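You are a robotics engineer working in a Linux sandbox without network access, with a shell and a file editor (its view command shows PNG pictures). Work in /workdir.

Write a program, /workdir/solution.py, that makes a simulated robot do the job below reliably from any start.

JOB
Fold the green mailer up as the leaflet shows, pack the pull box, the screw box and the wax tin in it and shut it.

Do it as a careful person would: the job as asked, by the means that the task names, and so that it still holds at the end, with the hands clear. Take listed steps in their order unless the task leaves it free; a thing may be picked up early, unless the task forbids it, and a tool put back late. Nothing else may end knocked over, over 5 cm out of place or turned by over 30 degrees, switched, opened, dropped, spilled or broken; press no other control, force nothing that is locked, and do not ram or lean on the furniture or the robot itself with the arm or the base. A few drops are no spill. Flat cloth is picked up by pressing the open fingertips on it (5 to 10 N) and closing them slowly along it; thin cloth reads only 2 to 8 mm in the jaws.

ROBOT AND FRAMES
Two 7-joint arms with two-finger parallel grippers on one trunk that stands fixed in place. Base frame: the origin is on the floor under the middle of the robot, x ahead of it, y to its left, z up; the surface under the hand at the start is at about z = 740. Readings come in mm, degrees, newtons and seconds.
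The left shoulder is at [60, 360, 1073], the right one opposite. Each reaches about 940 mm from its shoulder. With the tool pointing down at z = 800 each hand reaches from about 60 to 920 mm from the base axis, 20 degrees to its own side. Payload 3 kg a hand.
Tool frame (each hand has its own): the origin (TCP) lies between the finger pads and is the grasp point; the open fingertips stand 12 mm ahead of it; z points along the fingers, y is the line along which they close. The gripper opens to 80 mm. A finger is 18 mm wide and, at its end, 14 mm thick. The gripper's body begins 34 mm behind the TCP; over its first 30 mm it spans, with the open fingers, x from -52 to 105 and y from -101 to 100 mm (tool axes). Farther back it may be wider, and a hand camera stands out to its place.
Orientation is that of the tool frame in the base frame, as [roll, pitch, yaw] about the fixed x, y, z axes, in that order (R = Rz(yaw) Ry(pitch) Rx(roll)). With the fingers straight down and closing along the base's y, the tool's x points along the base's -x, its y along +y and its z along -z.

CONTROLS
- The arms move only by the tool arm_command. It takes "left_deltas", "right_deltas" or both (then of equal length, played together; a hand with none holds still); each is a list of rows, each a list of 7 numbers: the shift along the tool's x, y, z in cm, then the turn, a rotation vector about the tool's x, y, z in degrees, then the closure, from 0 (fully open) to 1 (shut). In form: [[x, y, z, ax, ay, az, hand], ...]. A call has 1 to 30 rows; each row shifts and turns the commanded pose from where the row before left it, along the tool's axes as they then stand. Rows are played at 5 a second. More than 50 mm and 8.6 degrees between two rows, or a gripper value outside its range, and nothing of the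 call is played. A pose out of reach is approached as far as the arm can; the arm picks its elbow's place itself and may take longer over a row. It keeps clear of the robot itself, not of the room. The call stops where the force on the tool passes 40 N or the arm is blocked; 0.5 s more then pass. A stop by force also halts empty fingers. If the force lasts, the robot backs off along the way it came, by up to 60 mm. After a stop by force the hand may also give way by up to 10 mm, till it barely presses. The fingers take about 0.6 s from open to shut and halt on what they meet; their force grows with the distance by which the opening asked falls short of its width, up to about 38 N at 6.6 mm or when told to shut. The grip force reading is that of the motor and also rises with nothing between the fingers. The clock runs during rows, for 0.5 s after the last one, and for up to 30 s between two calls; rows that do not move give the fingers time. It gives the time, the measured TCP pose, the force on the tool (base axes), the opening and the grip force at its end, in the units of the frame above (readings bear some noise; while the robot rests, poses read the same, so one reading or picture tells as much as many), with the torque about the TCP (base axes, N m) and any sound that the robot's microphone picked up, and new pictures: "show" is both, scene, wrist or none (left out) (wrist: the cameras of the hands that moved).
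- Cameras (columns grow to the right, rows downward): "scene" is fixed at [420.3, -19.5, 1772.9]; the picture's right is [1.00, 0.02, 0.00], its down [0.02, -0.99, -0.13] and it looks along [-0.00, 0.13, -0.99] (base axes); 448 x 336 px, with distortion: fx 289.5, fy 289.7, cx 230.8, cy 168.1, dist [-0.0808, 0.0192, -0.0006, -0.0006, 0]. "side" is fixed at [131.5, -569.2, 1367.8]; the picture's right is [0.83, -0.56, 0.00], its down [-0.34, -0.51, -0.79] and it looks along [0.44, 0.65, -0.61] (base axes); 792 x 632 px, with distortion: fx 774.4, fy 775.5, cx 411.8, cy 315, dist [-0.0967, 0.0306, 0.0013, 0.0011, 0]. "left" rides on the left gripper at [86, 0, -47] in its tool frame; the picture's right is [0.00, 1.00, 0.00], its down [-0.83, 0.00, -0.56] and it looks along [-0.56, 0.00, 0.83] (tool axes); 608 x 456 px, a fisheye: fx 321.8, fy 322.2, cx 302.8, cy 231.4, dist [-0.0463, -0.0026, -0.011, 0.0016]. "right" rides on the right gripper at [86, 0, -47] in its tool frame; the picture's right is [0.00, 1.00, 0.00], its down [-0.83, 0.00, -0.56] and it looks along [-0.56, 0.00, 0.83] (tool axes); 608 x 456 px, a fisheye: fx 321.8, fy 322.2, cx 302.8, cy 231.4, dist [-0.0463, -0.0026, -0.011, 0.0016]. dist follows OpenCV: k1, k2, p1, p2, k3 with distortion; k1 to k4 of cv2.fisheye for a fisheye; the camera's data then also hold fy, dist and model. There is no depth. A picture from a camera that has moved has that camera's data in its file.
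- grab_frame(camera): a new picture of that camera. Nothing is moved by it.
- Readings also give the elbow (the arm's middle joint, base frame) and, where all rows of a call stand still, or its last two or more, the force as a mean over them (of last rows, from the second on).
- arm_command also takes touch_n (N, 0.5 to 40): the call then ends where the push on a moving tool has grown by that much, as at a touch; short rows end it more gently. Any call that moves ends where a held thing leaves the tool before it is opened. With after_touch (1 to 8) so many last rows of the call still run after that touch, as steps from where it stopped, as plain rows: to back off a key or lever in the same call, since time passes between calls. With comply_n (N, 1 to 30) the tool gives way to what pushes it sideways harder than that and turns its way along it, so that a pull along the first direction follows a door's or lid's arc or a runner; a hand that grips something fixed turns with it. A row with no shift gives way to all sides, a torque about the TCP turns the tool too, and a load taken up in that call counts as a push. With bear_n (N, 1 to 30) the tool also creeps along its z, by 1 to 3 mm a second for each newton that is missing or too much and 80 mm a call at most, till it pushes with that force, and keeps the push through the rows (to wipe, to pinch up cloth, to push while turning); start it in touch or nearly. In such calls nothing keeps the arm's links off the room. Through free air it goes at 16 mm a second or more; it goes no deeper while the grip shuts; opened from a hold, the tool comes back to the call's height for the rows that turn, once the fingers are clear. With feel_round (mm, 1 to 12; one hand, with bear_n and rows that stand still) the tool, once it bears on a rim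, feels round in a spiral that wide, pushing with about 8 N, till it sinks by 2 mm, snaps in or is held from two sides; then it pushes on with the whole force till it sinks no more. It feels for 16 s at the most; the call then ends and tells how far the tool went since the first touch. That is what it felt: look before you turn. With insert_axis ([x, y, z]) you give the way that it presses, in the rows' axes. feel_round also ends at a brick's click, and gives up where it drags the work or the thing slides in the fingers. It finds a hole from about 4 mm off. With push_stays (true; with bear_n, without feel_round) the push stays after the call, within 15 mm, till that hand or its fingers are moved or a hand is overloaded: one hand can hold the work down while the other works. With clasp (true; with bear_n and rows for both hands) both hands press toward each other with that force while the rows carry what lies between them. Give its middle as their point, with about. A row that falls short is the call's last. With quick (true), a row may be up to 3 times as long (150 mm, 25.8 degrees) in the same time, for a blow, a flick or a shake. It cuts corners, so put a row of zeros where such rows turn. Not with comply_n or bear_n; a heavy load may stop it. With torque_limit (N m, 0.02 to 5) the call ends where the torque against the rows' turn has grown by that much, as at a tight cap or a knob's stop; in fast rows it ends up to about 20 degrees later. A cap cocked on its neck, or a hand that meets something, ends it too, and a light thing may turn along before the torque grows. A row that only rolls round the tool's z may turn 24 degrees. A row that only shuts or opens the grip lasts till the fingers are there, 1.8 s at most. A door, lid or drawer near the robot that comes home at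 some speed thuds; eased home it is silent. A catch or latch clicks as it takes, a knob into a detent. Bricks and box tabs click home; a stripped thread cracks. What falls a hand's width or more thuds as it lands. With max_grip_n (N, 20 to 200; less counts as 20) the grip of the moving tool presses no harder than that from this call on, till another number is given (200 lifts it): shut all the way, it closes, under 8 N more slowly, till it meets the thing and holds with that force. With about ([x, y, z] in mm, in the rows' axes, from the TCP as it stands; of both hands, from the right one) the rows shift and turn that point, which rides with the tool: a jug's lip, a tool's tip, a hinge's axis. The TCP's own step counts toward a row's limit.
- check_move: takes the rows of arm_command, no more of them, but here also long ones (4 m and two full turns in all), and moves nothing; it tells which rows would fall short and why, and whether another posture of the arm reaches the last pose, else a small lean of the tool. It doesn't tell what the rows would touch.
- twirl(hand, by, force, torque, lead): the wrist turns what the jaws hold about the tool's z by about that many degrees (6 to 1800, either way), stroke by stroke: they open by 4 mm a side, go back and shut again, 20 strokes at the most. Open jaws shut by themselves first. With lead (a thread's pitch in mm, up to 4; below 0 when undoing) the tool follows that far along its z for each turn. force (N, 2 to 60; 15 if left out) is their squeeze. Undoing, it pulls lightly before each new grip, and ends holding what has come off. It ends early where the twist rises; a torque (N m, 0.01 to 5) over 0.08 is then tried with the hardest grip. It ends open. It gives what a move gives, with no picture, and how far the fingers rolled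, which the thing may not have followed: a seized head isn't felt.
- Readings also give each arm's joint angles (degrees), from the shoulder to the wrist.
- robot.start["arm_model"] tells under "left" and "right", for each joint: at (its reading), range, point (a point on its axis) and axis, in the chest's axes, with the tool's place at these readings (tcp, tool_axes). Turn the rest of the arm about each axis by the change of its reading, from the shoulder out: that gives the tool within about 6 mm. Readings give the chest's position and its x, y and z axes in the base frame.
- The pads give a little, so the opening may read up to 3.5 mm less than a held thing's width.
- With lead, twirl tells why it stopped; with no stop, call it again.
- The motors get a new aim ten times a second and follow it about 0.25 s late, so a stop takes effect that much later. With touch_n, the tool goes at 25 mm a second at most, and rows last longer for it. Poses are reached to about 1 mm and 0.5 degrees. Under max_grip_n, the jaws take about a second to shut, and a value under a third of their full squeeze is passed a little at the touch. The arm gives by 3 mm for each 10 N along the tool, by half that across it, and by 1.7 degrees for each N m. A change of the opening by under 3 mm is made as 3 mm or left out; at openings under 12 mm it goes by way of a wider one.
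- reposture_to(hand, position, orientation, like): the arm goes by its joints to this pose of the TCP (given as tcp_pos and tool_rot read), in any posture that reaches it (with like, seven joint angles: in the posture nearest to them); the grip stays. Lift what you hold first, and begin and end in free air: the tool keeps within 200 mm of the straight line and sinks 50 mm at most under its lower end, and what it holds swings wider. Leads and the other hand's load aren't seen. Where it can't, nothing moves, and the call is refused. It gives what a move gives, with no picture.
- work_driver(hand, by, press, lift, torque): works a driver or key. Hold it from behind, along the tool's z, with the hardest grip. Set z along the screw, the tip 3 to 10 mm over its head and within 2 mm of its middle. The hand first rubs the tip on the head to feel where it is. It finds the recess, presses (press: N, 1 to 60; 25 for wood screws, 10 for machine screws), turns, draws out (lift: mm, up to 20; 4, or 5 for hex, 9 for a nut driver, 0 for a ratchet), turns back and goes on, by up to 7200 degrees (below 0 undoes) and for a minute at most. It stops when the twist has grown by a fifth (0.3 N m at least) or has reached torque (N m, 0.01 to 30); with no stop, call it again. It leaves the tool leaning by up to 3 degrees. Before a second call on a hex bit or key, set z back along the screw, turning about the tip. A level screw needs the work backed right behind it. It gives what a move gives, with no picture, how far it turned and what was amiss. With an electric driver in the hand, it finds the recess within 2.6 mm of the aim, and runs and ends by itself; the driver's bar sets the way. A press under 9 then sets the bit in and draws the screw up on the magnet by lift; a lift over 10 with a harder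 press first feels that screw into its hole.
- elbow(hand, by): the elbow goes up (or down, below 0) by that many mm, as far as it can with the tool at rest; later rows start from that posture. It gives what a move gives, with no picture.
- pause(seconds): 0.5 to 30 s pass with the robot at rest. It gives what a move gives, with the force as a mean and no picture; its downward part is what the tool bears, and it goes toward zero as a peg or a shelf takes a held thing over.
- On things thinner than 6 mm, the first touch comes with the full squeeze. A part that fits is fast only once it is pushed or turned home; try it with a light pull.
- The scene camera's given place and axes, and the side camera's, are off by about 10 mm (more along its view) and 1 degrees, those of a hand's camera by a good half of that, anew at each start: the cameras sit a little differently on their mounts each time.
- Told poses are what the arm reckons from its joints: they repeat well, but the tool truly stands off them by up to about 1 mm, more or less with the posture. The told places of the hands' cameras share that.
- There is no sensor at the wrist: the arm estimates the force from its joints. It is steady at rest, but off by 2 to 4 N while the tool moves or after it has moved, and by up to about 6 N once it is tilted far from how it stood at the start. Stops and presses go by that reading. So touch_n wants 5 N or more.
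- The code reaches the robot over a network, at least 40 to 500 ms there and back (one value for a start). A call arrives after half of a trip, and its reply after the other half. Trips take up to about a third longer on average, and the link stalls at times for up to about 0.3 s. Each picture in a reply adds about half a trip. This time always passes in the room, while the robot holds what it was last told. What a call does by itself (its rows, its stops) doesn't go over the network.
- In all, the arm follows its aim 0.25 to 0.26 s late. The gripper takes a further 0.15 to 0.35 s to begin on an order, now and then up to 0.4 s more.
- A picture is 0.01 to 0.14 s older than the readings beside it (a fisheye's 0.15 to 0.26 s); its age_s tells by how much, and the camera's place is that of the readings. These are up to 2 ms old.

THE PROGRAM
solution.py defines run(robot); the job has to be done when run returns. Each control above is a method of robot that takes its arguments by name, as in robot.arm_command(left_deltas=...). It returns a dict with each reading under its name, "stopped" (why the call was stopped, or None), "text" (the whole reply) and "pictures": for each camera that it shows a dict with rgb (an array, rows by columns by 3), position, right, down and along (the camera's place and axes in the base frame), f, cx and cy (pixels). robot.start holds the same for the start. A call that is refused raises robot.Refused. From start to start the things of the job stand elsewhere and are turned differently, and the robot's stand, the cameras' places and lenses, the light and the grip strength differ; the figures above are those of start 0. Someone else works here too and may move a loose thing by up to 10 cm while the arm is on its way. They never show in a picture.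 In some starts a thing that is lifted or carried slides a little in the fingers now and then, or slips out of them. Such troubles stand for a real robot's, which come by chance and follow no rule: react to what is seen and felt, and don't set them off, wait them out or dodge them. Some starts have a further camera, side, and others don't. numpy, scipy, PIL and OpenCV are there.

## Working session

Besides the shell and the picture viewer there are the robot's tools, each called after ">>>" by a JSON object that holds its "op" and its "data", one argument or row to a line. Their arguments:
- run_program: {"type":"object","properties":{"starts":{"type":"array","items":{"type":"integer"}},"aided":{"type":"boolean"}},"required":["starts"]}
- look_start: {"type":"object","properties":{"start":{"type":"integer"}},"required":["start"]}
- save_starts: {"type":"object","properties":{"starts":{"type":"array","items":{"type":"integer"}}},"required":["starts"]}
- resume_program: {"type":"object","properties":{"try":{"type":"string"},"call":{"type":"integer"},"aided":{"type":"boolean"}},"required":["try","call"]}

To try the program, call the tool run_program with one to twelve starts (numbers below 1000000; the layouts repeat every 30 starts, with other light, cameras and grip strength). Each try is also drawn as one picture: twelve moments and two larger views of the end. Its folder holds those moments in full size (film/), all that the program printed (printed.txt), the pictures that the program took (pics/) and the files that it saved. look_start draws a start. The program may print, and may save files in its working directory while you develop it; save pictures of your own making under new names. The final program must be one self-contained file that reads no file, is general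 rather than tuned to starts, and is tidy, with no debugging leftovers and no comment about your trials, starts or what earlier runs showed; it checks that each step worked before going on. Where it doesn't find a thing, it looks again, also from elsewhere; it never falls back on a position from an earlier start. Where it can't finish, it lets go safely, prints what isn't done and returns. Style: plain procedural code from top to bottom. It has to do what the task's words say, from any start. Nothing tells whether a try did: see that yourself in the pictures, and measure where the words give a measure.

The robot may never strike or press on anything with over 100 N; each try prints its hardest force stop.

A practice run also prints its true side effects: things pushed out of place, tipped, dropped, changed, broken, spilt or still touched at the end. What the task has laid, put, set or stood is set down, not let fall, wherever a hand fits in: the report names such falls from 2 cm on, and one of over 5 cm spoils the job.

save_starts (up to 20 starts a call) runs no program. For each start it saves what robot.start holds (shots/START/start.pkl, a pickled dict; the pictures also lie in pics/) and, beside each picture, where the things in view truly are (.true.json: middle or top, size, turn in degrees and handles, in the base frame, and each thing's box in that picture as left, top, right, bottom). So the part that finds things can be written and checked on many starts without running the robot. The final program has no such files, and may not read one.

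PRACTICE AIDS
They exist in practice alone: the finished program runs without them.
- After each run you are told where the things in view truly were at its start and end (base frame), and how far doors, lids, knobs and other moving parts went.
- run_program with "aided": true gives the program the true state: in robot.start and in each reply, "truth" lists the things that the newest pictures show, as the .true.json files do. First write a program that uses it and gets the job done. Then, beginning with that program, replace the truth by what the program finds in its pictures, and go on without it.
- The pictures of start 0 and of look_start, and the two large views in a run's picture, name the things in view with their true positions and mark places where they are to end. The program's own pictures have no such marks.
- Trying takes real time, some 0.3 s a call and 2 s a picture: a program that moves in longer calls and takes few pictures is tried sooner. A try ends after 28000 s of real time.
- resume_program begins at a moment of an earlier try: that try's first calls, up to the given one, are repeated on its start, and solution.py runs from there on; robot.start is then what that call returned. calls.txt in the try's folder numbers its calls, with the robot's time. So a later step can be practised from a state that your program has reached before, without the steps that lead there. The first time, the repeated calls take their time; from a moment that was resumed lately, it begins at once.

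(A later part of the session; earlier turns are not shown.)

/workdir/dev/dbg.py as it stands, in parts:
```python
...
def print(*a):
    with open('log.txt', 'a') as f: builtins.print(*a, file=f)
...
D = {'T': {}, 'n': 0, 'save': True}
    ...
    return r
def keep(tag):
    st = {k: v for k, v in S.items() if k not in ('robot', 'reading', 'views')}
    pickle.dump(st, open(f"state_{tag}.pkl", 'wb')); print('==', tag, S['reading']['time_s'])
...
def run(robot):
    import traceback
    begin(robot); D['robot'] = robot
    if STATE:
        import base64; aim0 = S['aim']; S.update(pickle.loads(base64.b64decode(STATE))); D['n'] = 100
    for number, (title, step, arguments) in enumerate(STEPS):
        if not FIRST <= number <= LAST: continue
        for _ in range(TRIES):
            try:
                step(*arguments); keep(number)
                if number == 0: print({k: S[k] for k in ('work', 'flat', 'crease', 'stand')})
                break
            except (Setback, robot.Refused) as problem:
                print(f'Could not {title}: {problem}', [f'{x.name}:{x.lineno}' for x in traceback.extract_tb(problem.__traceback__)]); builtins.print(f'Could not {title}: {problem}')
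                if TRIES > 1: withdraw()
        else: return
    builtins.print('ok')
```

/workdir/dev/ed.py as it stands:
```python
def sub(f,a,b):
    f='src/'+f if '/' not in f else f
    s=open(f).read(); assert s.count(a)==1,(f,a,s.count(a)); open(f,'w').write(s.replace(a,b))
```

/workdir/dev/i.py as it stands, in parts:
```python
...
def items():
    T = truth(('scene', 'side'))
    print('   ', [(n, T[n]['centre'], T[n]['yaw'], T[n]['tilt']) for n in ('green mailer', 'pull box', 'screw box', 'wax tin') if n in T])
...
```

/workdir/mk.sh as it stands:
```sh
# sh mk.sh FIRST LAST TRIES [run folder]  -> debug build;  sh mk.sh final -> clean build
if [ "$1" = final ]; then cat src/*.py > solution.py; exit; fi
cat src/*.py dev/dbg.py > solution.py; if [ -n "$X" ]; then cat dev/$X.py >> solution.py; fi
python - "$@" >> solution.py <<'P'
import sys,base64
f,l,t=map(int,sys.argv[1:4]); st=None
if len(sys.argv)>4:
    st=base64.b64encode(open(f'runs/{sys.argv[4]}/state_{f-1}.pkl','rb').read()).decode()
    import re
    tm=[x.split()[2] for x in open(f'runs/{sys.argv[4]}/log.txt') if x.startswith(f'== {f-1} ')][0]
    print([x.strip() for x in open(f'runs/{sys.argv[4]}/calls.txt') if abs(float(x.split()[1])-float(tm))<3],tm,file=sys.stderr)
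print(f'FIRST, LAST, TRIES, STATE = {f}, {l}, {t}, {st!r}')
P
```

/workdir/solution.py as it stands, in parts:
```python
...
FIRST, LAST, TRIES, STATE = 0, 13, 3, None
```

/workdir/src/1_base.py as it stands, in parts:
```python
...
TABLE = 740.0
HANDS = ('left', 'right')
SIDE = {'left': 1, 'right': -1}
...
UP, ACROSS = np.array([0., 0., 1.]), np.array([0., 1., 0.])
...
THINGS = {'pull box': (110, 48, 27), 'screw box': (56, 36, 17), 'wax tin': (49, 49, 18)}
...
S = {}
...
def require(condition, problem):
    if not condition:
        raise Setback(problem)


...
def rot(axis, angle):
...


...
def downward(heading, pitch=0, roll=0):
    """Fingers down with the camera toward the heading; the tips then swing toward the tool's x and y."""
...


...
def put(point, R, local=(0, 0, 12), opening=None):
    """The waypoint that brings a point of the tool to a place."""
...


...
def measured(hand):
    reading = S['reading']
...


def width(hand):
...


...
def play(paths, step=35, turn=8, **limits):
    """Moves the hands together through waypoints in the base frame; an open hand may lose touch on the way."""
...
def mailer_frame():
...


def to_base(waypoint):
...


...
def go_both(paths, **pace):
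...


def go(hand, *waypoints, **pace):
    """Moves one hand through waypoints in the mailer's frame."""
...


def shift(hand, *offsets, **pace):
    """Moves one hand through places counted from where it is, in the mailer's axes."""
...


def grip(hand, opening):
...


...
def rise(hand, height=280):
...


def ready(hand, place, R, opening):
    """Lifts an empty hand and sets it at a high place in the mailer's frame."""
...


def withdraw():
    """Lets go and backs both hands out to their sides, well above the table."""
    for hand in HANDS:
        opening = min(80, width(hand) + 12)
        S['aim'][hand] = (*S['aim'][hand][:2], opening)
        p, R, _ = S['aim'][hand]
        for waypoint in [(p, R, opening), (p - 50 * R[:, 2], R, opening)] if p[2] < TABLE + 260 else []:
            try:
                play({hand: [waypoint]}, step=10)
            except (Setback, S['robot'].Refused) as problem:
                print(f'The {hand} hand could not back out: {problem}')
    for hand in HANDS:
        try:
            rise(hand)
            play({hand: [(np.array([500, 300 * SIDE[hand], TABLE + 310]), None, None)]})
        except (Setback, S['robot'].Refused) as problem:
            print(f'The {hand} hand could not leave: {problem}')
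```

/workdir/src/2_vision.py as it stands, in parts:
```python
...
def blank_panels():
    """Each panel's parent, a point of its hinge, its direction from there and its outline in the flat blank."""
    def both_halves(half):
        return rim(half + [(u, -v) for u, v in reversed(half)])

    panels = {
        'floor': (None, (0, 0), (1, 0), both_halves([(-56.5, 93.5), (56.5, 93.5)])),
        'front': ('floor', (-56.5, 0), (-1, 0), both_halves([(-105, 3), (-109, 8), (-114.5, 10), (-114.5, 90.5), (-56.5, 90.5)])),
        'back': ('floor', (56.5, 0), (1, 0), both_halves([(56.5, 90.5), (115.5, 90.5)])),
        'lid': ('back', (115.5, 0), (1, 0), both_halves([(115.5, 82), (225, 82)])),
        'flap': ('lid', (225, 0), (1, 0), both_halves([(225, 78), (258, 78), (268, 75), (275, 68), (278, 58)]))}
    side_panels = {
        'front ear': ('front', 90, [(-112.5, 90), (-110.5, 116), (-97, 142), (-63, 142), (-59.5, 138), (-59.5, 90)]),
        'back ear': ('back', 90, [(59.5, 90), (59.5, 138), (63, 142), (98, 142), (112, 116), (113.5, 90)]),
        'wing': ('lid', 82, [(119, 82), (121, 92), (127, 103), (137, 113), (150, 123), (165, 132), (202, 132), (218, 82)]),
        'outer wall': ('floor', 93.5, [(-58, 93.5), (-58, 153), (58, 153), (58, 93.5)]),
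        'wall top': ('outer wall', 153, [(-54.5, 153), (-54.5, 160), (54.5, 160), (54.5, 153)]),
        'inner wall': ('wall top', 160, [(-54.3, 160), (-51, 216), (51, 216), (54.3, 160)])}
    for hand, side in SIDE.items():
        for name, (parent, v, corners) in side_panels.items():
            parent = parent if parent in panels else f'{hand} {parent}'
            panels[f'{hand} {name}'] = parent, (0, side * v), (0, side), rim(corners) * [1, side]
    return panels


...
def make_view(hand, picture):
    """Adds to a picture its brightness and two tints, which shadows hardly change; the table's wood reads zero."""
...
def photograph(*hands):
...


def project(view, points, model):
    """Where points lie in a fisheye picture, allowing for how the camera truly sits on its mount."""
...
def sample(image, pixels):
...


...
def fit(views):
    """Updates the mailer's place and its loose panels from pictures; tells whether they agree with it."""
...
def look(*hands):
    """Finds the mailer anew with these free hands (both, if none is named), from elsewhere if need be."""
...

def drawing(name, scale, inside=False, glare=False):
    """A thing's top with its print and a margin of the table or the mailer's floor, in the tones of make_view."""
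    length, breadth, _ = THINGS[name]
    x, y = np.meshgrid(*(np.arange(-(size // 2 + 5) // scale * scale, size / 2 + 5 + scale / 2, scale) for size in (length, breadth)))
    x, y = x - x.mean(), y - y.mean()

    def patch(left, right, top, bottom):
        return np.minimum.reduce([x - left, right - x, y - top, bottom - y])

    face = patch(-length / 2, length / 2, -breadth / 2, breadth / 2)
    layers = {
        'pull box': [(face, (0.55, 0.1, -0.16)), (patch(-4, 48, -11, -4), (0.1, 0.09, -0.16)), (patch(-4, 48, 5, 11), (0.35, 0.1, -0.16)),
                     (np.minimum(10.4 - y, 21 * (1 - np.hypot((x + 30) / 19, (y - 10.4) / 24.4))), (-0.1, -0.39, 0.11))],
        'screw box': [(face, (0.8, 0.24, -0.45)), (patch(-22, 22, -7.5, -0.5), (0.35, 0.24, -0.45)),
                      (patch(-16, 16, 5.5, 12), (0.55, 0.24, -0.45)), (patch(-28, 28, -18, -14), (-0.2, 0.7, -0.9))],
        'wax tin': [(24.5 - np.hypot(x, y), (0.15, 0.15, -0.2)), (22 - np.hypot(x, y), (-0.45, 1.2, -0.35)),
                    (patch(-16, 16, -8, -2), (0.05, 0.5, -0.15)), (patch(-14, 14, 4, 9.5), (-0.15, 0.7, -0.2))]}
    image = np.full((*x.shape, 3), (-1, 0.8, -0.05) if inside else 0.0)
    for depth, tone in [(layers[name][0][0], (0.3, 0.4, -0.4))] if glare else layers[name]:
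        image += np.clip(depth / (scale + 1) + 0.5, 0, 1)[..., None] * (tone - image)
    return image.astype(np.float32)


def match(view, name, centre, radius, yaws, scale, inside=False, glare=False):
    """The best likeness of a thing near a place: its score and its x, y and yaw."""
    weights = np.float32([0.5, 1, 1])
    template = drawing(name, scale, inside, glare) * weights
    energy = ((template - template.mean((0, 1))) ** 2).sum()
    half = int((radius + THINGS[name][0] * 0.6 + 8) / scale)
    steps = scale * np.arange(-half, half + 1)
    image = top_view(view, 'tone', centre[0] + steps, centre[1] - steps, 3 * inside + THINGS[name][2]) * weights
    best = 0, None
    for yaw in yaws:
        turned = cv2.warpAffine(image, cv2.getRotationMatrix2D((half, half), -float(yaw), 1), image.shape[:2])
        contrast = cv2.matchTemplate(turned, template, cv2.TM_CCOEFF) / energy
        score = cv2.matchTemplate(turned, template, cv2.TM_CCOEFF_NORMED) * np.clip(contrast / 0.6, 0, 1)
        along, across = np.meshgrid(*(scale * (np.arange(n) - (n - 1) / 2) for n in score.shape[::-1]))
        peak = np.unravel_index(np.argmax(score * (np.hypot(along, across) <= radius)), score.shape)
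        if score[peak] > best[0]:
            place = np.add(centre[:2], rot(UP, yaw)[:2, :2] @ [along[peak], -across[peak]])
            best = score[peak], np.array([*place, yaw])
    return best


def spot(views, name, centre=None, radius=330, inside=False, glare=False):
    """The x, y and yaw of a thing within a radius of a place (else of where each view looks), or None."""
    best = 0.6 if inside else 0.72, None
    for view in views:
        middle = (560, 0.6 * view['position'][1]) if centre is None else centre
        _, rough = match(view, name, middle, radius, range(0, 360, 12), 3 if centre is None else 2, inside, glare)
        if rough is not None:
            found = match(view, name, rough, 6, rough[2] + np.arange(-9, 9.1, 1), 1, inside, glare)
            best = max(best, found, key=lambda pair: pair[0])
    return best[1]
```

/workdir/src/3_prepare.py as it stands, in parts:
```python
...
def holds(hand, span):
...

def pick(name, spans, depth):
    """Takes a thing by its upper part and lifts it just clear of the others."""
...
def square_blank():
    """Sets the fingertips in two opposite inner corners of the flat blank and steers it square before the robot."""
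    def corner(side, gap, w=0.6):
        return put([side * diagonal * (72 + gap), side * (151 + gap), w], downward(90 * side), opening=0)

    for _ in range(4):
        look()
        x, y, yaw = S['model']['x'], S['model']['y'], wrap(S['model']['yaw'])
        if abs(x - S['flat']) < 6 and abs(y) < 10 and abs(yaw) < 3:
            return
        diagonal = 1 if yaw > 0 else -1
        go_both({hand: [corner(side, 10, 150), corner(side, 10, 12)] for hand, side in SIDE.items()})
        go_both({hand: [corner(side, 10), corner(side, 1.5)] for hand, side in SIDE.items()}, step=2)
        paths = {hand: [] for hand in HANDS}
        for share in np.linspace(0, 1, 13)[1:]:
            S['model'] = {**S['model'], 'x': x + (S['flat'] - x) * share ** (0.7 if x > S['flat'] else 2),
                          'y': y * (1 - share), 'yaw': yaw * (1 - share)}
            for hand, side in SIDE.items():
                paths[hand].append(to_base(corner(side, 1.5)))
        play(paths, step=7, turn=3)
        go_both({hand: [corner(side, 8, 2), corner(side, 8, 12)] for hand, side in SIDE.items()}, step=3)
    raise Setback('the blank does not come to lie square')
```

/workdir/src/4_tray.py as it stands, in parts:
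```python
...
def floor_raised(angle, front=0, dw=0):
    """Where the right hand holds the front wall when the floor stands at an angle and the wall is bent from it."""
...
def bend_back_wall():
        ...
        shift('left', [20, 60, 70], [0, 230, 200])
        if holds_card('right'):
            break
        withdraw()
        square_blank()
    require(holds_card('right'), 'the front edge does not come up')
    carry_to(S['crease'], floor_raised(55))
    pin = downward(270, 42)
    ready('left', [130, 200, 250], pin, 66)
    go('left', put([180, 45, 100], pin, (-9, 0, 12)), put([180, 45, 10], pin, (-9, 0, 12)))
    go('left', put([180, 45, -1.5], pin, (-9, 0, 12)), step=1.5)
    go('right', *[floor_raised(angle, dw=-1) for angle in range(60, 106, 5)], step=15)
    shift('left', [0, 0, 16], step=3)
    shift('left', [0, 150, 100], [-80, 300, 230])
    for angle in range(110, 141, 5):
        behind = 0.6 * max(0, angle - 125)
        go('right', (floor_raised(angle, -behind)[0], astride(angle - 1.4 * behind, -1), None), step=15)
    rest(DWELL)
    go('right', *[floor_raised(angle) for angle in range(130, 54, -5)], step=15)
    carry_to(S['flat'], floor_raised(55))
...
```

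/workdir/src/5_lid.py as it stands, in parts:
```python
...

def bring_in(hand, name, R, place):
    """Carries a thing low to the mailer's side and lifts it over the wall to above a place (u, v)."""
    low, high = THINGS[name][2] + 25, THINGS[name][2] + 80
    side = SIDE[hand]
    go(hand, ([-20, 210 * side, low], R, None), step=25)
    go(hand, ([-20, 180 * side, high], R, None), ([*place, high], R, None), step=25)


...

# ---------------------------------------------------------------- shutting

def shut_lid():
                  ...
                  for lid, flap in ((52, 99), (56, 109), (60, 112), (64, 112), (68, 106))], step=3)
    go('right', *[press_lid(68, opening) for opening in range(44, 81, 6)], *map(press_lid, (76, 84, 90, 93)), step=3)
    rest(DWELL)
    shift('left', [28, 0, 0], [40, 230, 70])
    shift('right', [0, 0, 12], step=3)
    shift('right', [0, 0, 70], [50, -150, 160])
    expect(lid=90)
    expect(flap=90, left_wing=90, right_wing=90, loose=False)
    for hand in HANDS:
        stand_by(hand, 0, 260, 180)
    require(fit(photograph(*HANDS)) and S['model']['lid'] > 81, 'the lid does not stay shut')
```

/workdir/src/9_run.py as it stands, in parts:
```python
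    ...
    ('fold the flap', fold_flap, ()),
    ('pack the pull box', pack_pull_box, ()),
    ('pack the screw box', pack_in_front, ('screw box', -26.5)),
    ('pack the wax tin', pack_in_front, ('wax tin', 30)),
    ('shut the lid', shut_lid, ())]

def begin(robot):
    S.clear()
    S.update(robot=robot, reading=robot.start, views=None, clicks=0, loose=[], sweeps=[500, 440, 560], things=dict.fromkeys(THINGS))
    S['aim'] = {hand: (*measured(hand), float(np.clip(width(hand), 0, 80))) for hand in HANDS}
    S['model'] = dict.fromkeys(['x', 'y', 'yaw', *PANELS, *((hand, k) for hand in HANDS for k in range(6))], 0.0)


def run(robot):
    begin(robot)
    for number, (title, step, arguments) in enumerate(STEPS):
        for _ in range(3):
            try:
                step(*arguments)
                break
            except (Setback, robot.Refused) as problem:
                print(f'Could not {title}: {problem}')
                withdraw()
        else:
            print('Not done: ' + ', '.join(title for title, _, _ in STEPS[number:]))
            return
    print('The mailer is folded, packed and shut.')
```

View /workdir/runs/059_start15/film.png

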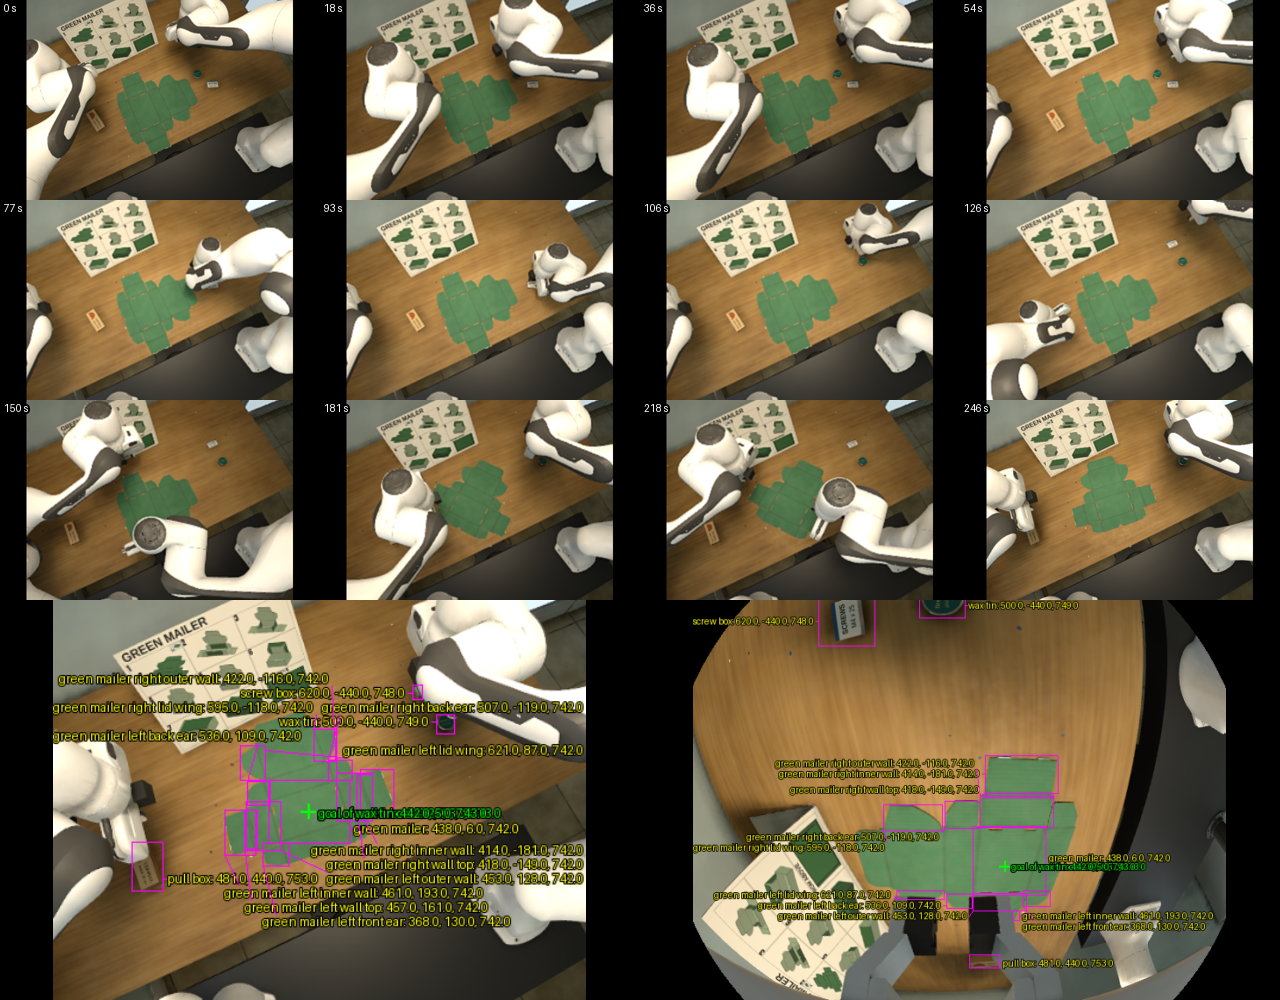

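```bash
cd /workdir; cat > /tmp/v.py <<'P'
import pickle,sys,cv2,glob,numpy as np
exec(''.join(open(f'src/{f}').read() for f in ('1_base.py','2_vision.py')))
U,V=np.arange(-54,55),np.arange(-83,84)
ims=[]
for f in ('056_start14/v111','059_start1/v035','059_start1/v047','059_start7/v048','059_start7/v052','059_start22/v041','059_start22/v045'):
    d=pickle.load(open(f'runs/{f}.pkl','rb')); S['model']=d['model']; S['loose']=d['loose']; v=make_view(d['hand'],d['pic']); fit([v]); v['rgb']=d['pic']['rgb']
    o,T=mailer_frame(); pts=o+np.dstack([*np.meshgrid(U,V),np.full((len(V),len(U)),24)])@T.T
    px=project(v,pts,S['model']); t=sample(v['tone'],px); rgb=sample(v['rgb'],px)
    soft=cv2.GaussianBlur(t,(0,0),2)
    m=(t[...,1]<0.45)|((soft[...,2]<-0.22)&(soft[...,0]>-1.3))
    g=lambda a:np.repeat(np.clip(a,0,255).astype(np.uint8)[...,None],3,2)
    ims.append(np.vstack([np.clip(255*(rgb/255.)**.6,0,255).astype(np.uint8)[...,::-1],g(t[...,1]*170),g(128+soft[...,2]*300),g(m*255)]))
cv2.imwrite('view/a.png',cv2.resize(np.hstack(ims),None,fx=1.4,fy=1.4))
P
python /tmp/v.py
```

```text
(no output)
```

View /workdir/view/a.png

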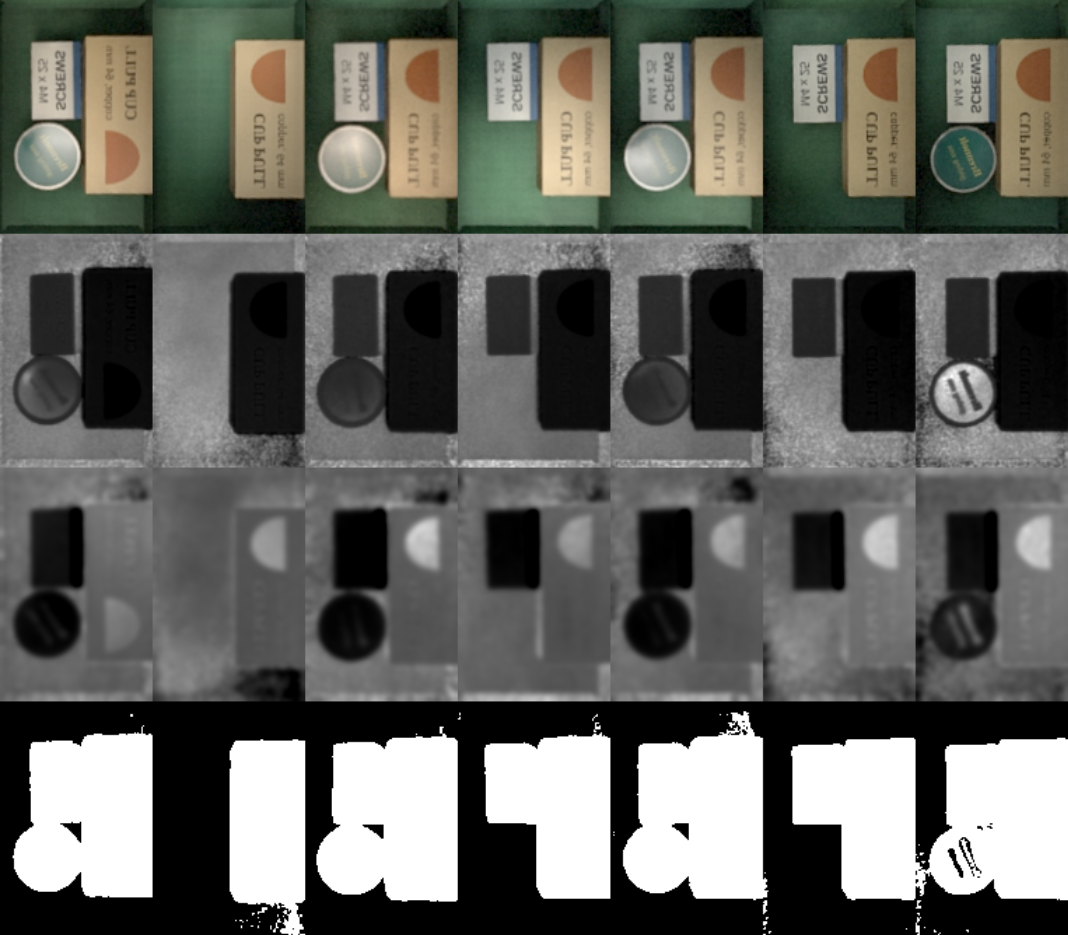

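```bash
cd /workdir; cat > /tmp/e.py <<'P'
import sys; sys.path.insert(0,'dev')
from ed import sub
s=open('src/5_lid.py').read()
a=s.index('def bring_in'); b=s.index('# ---------------------------------------------------------------- shutting')
s=s[:a]+'''FLOOR_U, FLOOR_V = np.arange(-54, 55), np.arange(-83, 84)


def mark_contents(view):
    """A map of the mailer's floor, rows along v and columns along u, that marks whatever is not green card."""
    origin, turn = mailer_frame()
    points = np.dstack([*np.meshgrid(FLOOR_U, FLOOR_V), np.full((len(FLOOR_V), len(FLOOR_U)), 24)])
    tone = sample(view['tone'], project(view, origin + points @ turn.T, S['model']))
    soft = cv2.GaussianBlur(tone, (0, 0), 1.5)
    marks = np.uint8(((tone[..., 1] < 0.45) | (soft[..., 2] < -0.22)) & (soft[..., 0] > -1.3))
    outlines, _ = cv2.findContours(marks, cv2.RETR_EXTERNAL, cv2.CHAIN_APPROX_SIMPLE)
    return cv2.morphologyEx(cv2.fillPoly(marks, outlines, 1), cv2.MORPH_OPEN, np.ones((11, 11))) > 0


def contents(hand):
    """Looks into the mailer from straight above."""
    rise(hand, 215)
    go(hand, ([55, 0, 215], downward(180), 80))
    views = photograph(hand)
    require(fit(views), 'the mailer does not look as it should')
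    return mark_contents(views[0])


def free_until(v, span):
    """The u up to which the floor is free, from the front wall on, in a lane of this span."""
    lane = S['contents'][np.abs(FLOOR_V - v) < span / 2].any(0)
    return FLOOR_U[lane.argmax() if lane.any() else -1]


def bring_in(hand, name, span, R, place):
    """Carries a thing low to the mailer's side and lifts it over the wall to above a place (u, v)."""
    low, high = THINGS[name][2] + 25, THINGS[name][2] + 76
    beside = (125 + THINGS[name][0] / 2) * SIDE[hand]
    S['things'][name] = None
    go(hand, ([place[0], 1.15 * beside, low], R, None), ([place[0], beside, high], R, None), ([*place, high], R, None), step=25)
    require(holds(hand, span), f'the {name} slipped out')


def lay_across(name):
    """Sets the long box down across the middle of the floor, with the hand leaning clear of the lid."""
    hand, _, span = pick(name, THINGS[name][1:2], 13)
    bring_in(hand, name, span, rot(ACROSS, -10) @ downward(90 * SIDE[hand]), (0, 0))
    go(hand, ([0, 0, 75], None, None), ([6, 0, 41], None, None), step=8)
    grip(hand, span + 6)
    go(hand, ([0, 0, 75], None, None), ([-20, 0, 140], None, None), step=10)
    return hand, False


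def lay_in_front(name):
    """Sets a small thing before the long box, out of the flap's way; without room there it goes on top."""
    length, breadth, height = THINGS[name]
    hand, _, span = pick(name, [length], 13)
    lanes = [side * (54.5 - length / 2) for side in (-SIDE[hand], SIDE[hand])]
    places = [(min(free_until(v, length - 4), 8) - breadth / 2 - 4, v, 3) for v in lanes if free_until(v, length - 4) - breadth > -48]
    u, v, ground = places[0] if places else (26, -lanes[0], 30)
    bring_in(hand, name, span, downward(180), (u, 0.8 * v))
    go(hand, ([u, 0.85 * v, height + 44], None, None), ([u, v, ground + height + 12.5], None, None), step=7)
    shift(hand, [3, 0, 0])
    grip(hand, span + 5.5)
    shift(hand, [0, 0, 40], [-10, 0, 120], step=10)
    return hand, not places


def pack(name, lay):
    """Packs a thing, unless it is seen to lie inside already."""
    def gained(marks):
        return marks.sum() > S['contents'].sum() + 500

    look()
    marks = contents('right') if S['things'][name] is None else S['contents']
    if not gained(marks):
        hand, stacked = lay(name)
        marks = contents(hand)
        require(stacked or gained(marks), f'the {name} is not seen inside')
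    S['contents'] = marks


def slide_to_back():
    """Pushes the long box against the back wall with both fingers."""
    look()
    S['contents'] = contents('left')
    start = max(free_until(0, 90) - 16, -43)
    require(free_until(0, 90) > start + 10, 'there is no room for the fingers before the pull box')
    go('left', ([start, 0, 140], downward(180), 48), ([start, 0, 70], None, None))
    go('left', ([start, 0, 33], None, None), step=8)
    go('left', ([-1, 0, 33], None, None), ([-8, 0, 33], None, None), step=4)
    go('left', ([-20, 0, 140], None, None))
    S['contents'] = contents('left')
    require(free_until(0, 90) > 1, 'the pull box does not lie at the back wall')


'''+s[b:]
open('src/5_lid.py','w').write(s)
sub('9_run.py',"""    ('pack the pull box', pack_pull_box, ()),
    ('pack the screw box', pack_in_front, ('screw box', -26.5)),
    ('pack the wax tin', pack_in_front, ('wax tin', 30)),
""","""    ('pack the pull box', pack, ('pull box', lay_across)),
    ('slide it to the back', slide_to_back, ()),
    ('pack the screw box', pack, ('screw box', lay_in_front)),
    ('pack the wax tin', pack, ('wax tin', lay_in_front)),
""")
sub('9_run.py',"""    S['aim'] = {""","""    S['contents'] = np.zeros((len(FLOOR_V), len(FLOOR_U)), bool)
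    S['aim'] = {""")
sub('9_run.py',"for _ in range(3):","for _ in range(8 if step in (clear_space, pack) else 3):")
s=open('dev/dbg.py').read().replace("for _ in range(TRIES):","for _ in range(8 if TRIES > 1 and step in (clear_space, pack) else TRIES):")
s=s.replace("def keep(tag):","""_mark = mark_contents
def mark_contents(view):
    m = _mark(view); cv2.imwrite(f"m{D['n'] - 1:03d}.png", np.uint8(m) * 255); o, T = mailer_frame()
    print('  contents', m.sum(), {n: (T.T @ (np.array(D['T'][n]['centre']) - o)).round().tolist() for n in THINGS if n in D['T']})
    return m
def keep(tag):""")
open('dev/dbg.py','w').write(s)
# vision: no templates inside
sub('2_vision.py','''def drawing(name, scale, inside=False, glare=False):
    """A thing's top with its print and a margin of the table or the mailer's floor, in the tones of make_view."""''','''def drawing(name, scale):
    """A thing's top with its print and a margin of table, in the tones of make_view."""''')
sub('2_vision.py','image = np.full((*x.shape, 3), (-1, 0.8, -0.05) if inside else 0.0)','image = np.zeros((*x.shape, 3))')
sub('2_vision.py','[(layers[name][0][0], (0.3, 0.4, -0.4))] if glare else layers[name]','layers[name]')
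sub('2_vision.py','yaws, scale, inside=False, glare=False):','yaws, scale):')
sub('2_vision.py','drawing(name, scale, inside, glare) * weights','drawing(name, scale) * weights')
sub('2_vision.py','3 * inside + THINGS[name][2]) * weights','THINGS[name][2]) * weights')
sub('2_vision.py','radius=330, inside=False, glare=False):','radius=330):')
sub('2_vision.py','best = 0.6 if inside else 0.72, None','best = 0.72, None')
sub('2_vision.py','else 2, inside, glare)','else 2)')
sub('2_vision.py',', 1, inside, glare)',', 1)')
# squaring
sub('3_prepare.py','''    def corner(side, gap, w=0.6):
        return put([side * diagonal * (72 + gap), side * (151 + gap), w], downward(90 * side), opening=0)

    for _ in range(4):
''','''    def corner(hand, gap, w=1.3):
        side = SIDE[hand]
        return put([side * diagonal * (72 + gap), side * (151 + gap), table[hand] + w], downward(90 * side), opening=0)

    table = dict.fromkeys(HANDS, 0)
    for _ in range(5):
''')
sub('3_prepare.py','''        go_both({hand: [corner(side, 10, 150), corner(side, 10, 12)] for hand, side in SIDE.items()})
        go_both({hand: [corner(side, 10), corner(side, 1.5)] for hand, side in SIDE.items()}, step=2)
''','''        go_both({hand: [corner(hand, 10, 150), corner(hand, 10, 12)] for hand in HANDS})
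        go_both({hand: [corner(hand, 10, -2.5)] * 2 for hand in HANDS}, step=1.5)
        table = {hand: measured(hand)[0][2] - 12 - TABLE for hand in HANDS}
        go_both({hand: [corner(hand, 10, 2)] * 2 + [corner(hand, 1.5)] for hand in HANDS}, step=2)
''')
sub('3_prepare.py','''            for hand, side in SIDE.items():
                paths[hand].append(to_base(corner(side, 1.5)))''','''            for hand in HANDS:
                paths[hand].append(to_base(corner(hand, 1.5)))''')
sub('3_prepare.py','''{hand: [corner(side, 8, 2), corner(side, 8, 12)] for hand, side in SIDE.items()}''','''{hand: [corner(hand, 8, 3), corner(hand, 8, 12)] for hand in HANDS}''')
sub('4_tray.py','''    ready('left', [130, 200, 250], pin, 66)
    go('left', put([180, 45, 100], pin, (-9, 0, 12)), put([180, 45, 10], pin, (-9, 0, 12)))
    go('left', put([180, 45, -1.5], pin, (-9, 0, 12)), step=1.5)
    go('right', *[floor_raised(angle, dw=-1) for angle in range(60, 106, 5)], step=15)''','''    ready('left', [130, 200, 250], pin, 56)
    go('left', put([186, 45, 100], pin, (-9, 0, 12)), put([186, 45, 10], pin, (-9, 0, 12)))
    go('left', put([186, 45, -1.5], pin, (-9, 0, 12)), step=1.5)
    go('right', *[floor_raised(angle, dw=-1) for angle in range(62, 103, 5)], step=15)''')
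sub('1_base.py','''    """Lets go and backs both hands out to their sides, well above the table."""
    for hand in HANDS:
''','''    """Sets down what is held, lets go and backs both hands out to their sides, well above the table."""
    for hand in HANDS:
        if S['aim'][hand][2] == 0 and width(hand) > 25:
            try:
                play({hand: [(np.append(S['aim'][hand][0][:2], TABLE + 14), None, None)]}, step=5, touch_n=7)
            except (Setback, S['robot'].Refused):
                pass
''')
P
python /tmp/e.py; cat > /tmp/v.py <<'P'
import pickle,sys,cv2,glob,numpy as np
exec(''.join(open(f'src/{f}').read() for f in ('1_base.py','2_vision.py','5_lid.py')))
for f in ('056_start14/v111','059_start1/v035','059_start1/v047','059_start7/v048','059_start7/v052','059_start22/v037','059_start22/v041','059_start22/v045'):
    d=pickle.load(open(f'runs/{f}.pkl','rb')); S['model']=d['model']; S['loose']=d['loose']; v=make_view(d['hand'],d['pic']); fit([v])
    S['contents']=m=mark_contents(v); print(f,m.sum(),free_until(0,90),free_until(30,45),free_until(-30,45),FLOOR_V[m.any(1)][[0,-1]])
P
python /tmp/v.py; sed -i 's/range(3, 14)/range(3, 15)/' dev/dry.py; sh mk.sh 0 14 3; python -m pyflakes src/*.py 2>/dev/null | head -0
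```

```text
056_start14/v111 9924 -44 -44 -33 [-58  56]
059_start1/v035 6086 1 1 1 [-55  58]
059_start1/v047 10141 -45 -45 -34 [-55  58]
059_start7/v048 8027 -34 2 -34 [-56  57]
059_start7/v052 9983 -45 -45 -34 [-56  57]
059_start22/v037 6121 1 1 1 [-56  57]
059_start22/v041 7991 -33 2 -33 [-56  57]
059_start22/v045 9843 -43 -43 -32 [-56  57]
```

```bash
cd /workdir; cat > /tmp/e.py <<'P'
import sys; sys.path.insert(0,'dev')
from ed import sub
sub('5_lid.py','(min(free_until(v, length - 4), 8) - breadth / 2 - 4, v, 3) for v in lanes if free_until(v, length - 4) - breadth > -48]','(min(free_until(v, length - 8), 5) - breadth / 2 - 1.5, v, 3) for v in lanes if free_until(v, length - 8) - breadth > -52]')
sub('5_lid.py','free_until(0, 90) > 1,','free_until(0, 90) > -2,')
sub('5_lid.py',"go('left', ([-1, 0, 33], None, None),","go('left', ([3, 0, 33], None, None),")
sub('5_lid.py',"free_until(0, 90) - 16, -43)","free_until(0, 90) - 14, -43)")
sub('5_lid.py',"> start + 10,","> start + 8,")
P
python /tmp/e.py; sh mk.sh 0 14 3; cat > dev/sum.sh <<'P'
for r in runs/$1*; do echo "$r: $(grep -E "TEXT|Could|==" $r/log.txt | grep -v 'heard: click, click$' | sed "s/; the commanded pose is now the measured one//; s/(the readings are from after the stop)//; s/'run:[0-9]*', //; s/^== \([0-9]*\) .*/\1/" | cut -c1-190 | tr '\n' ' ')"; done
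P
```

```text
(no output)
```

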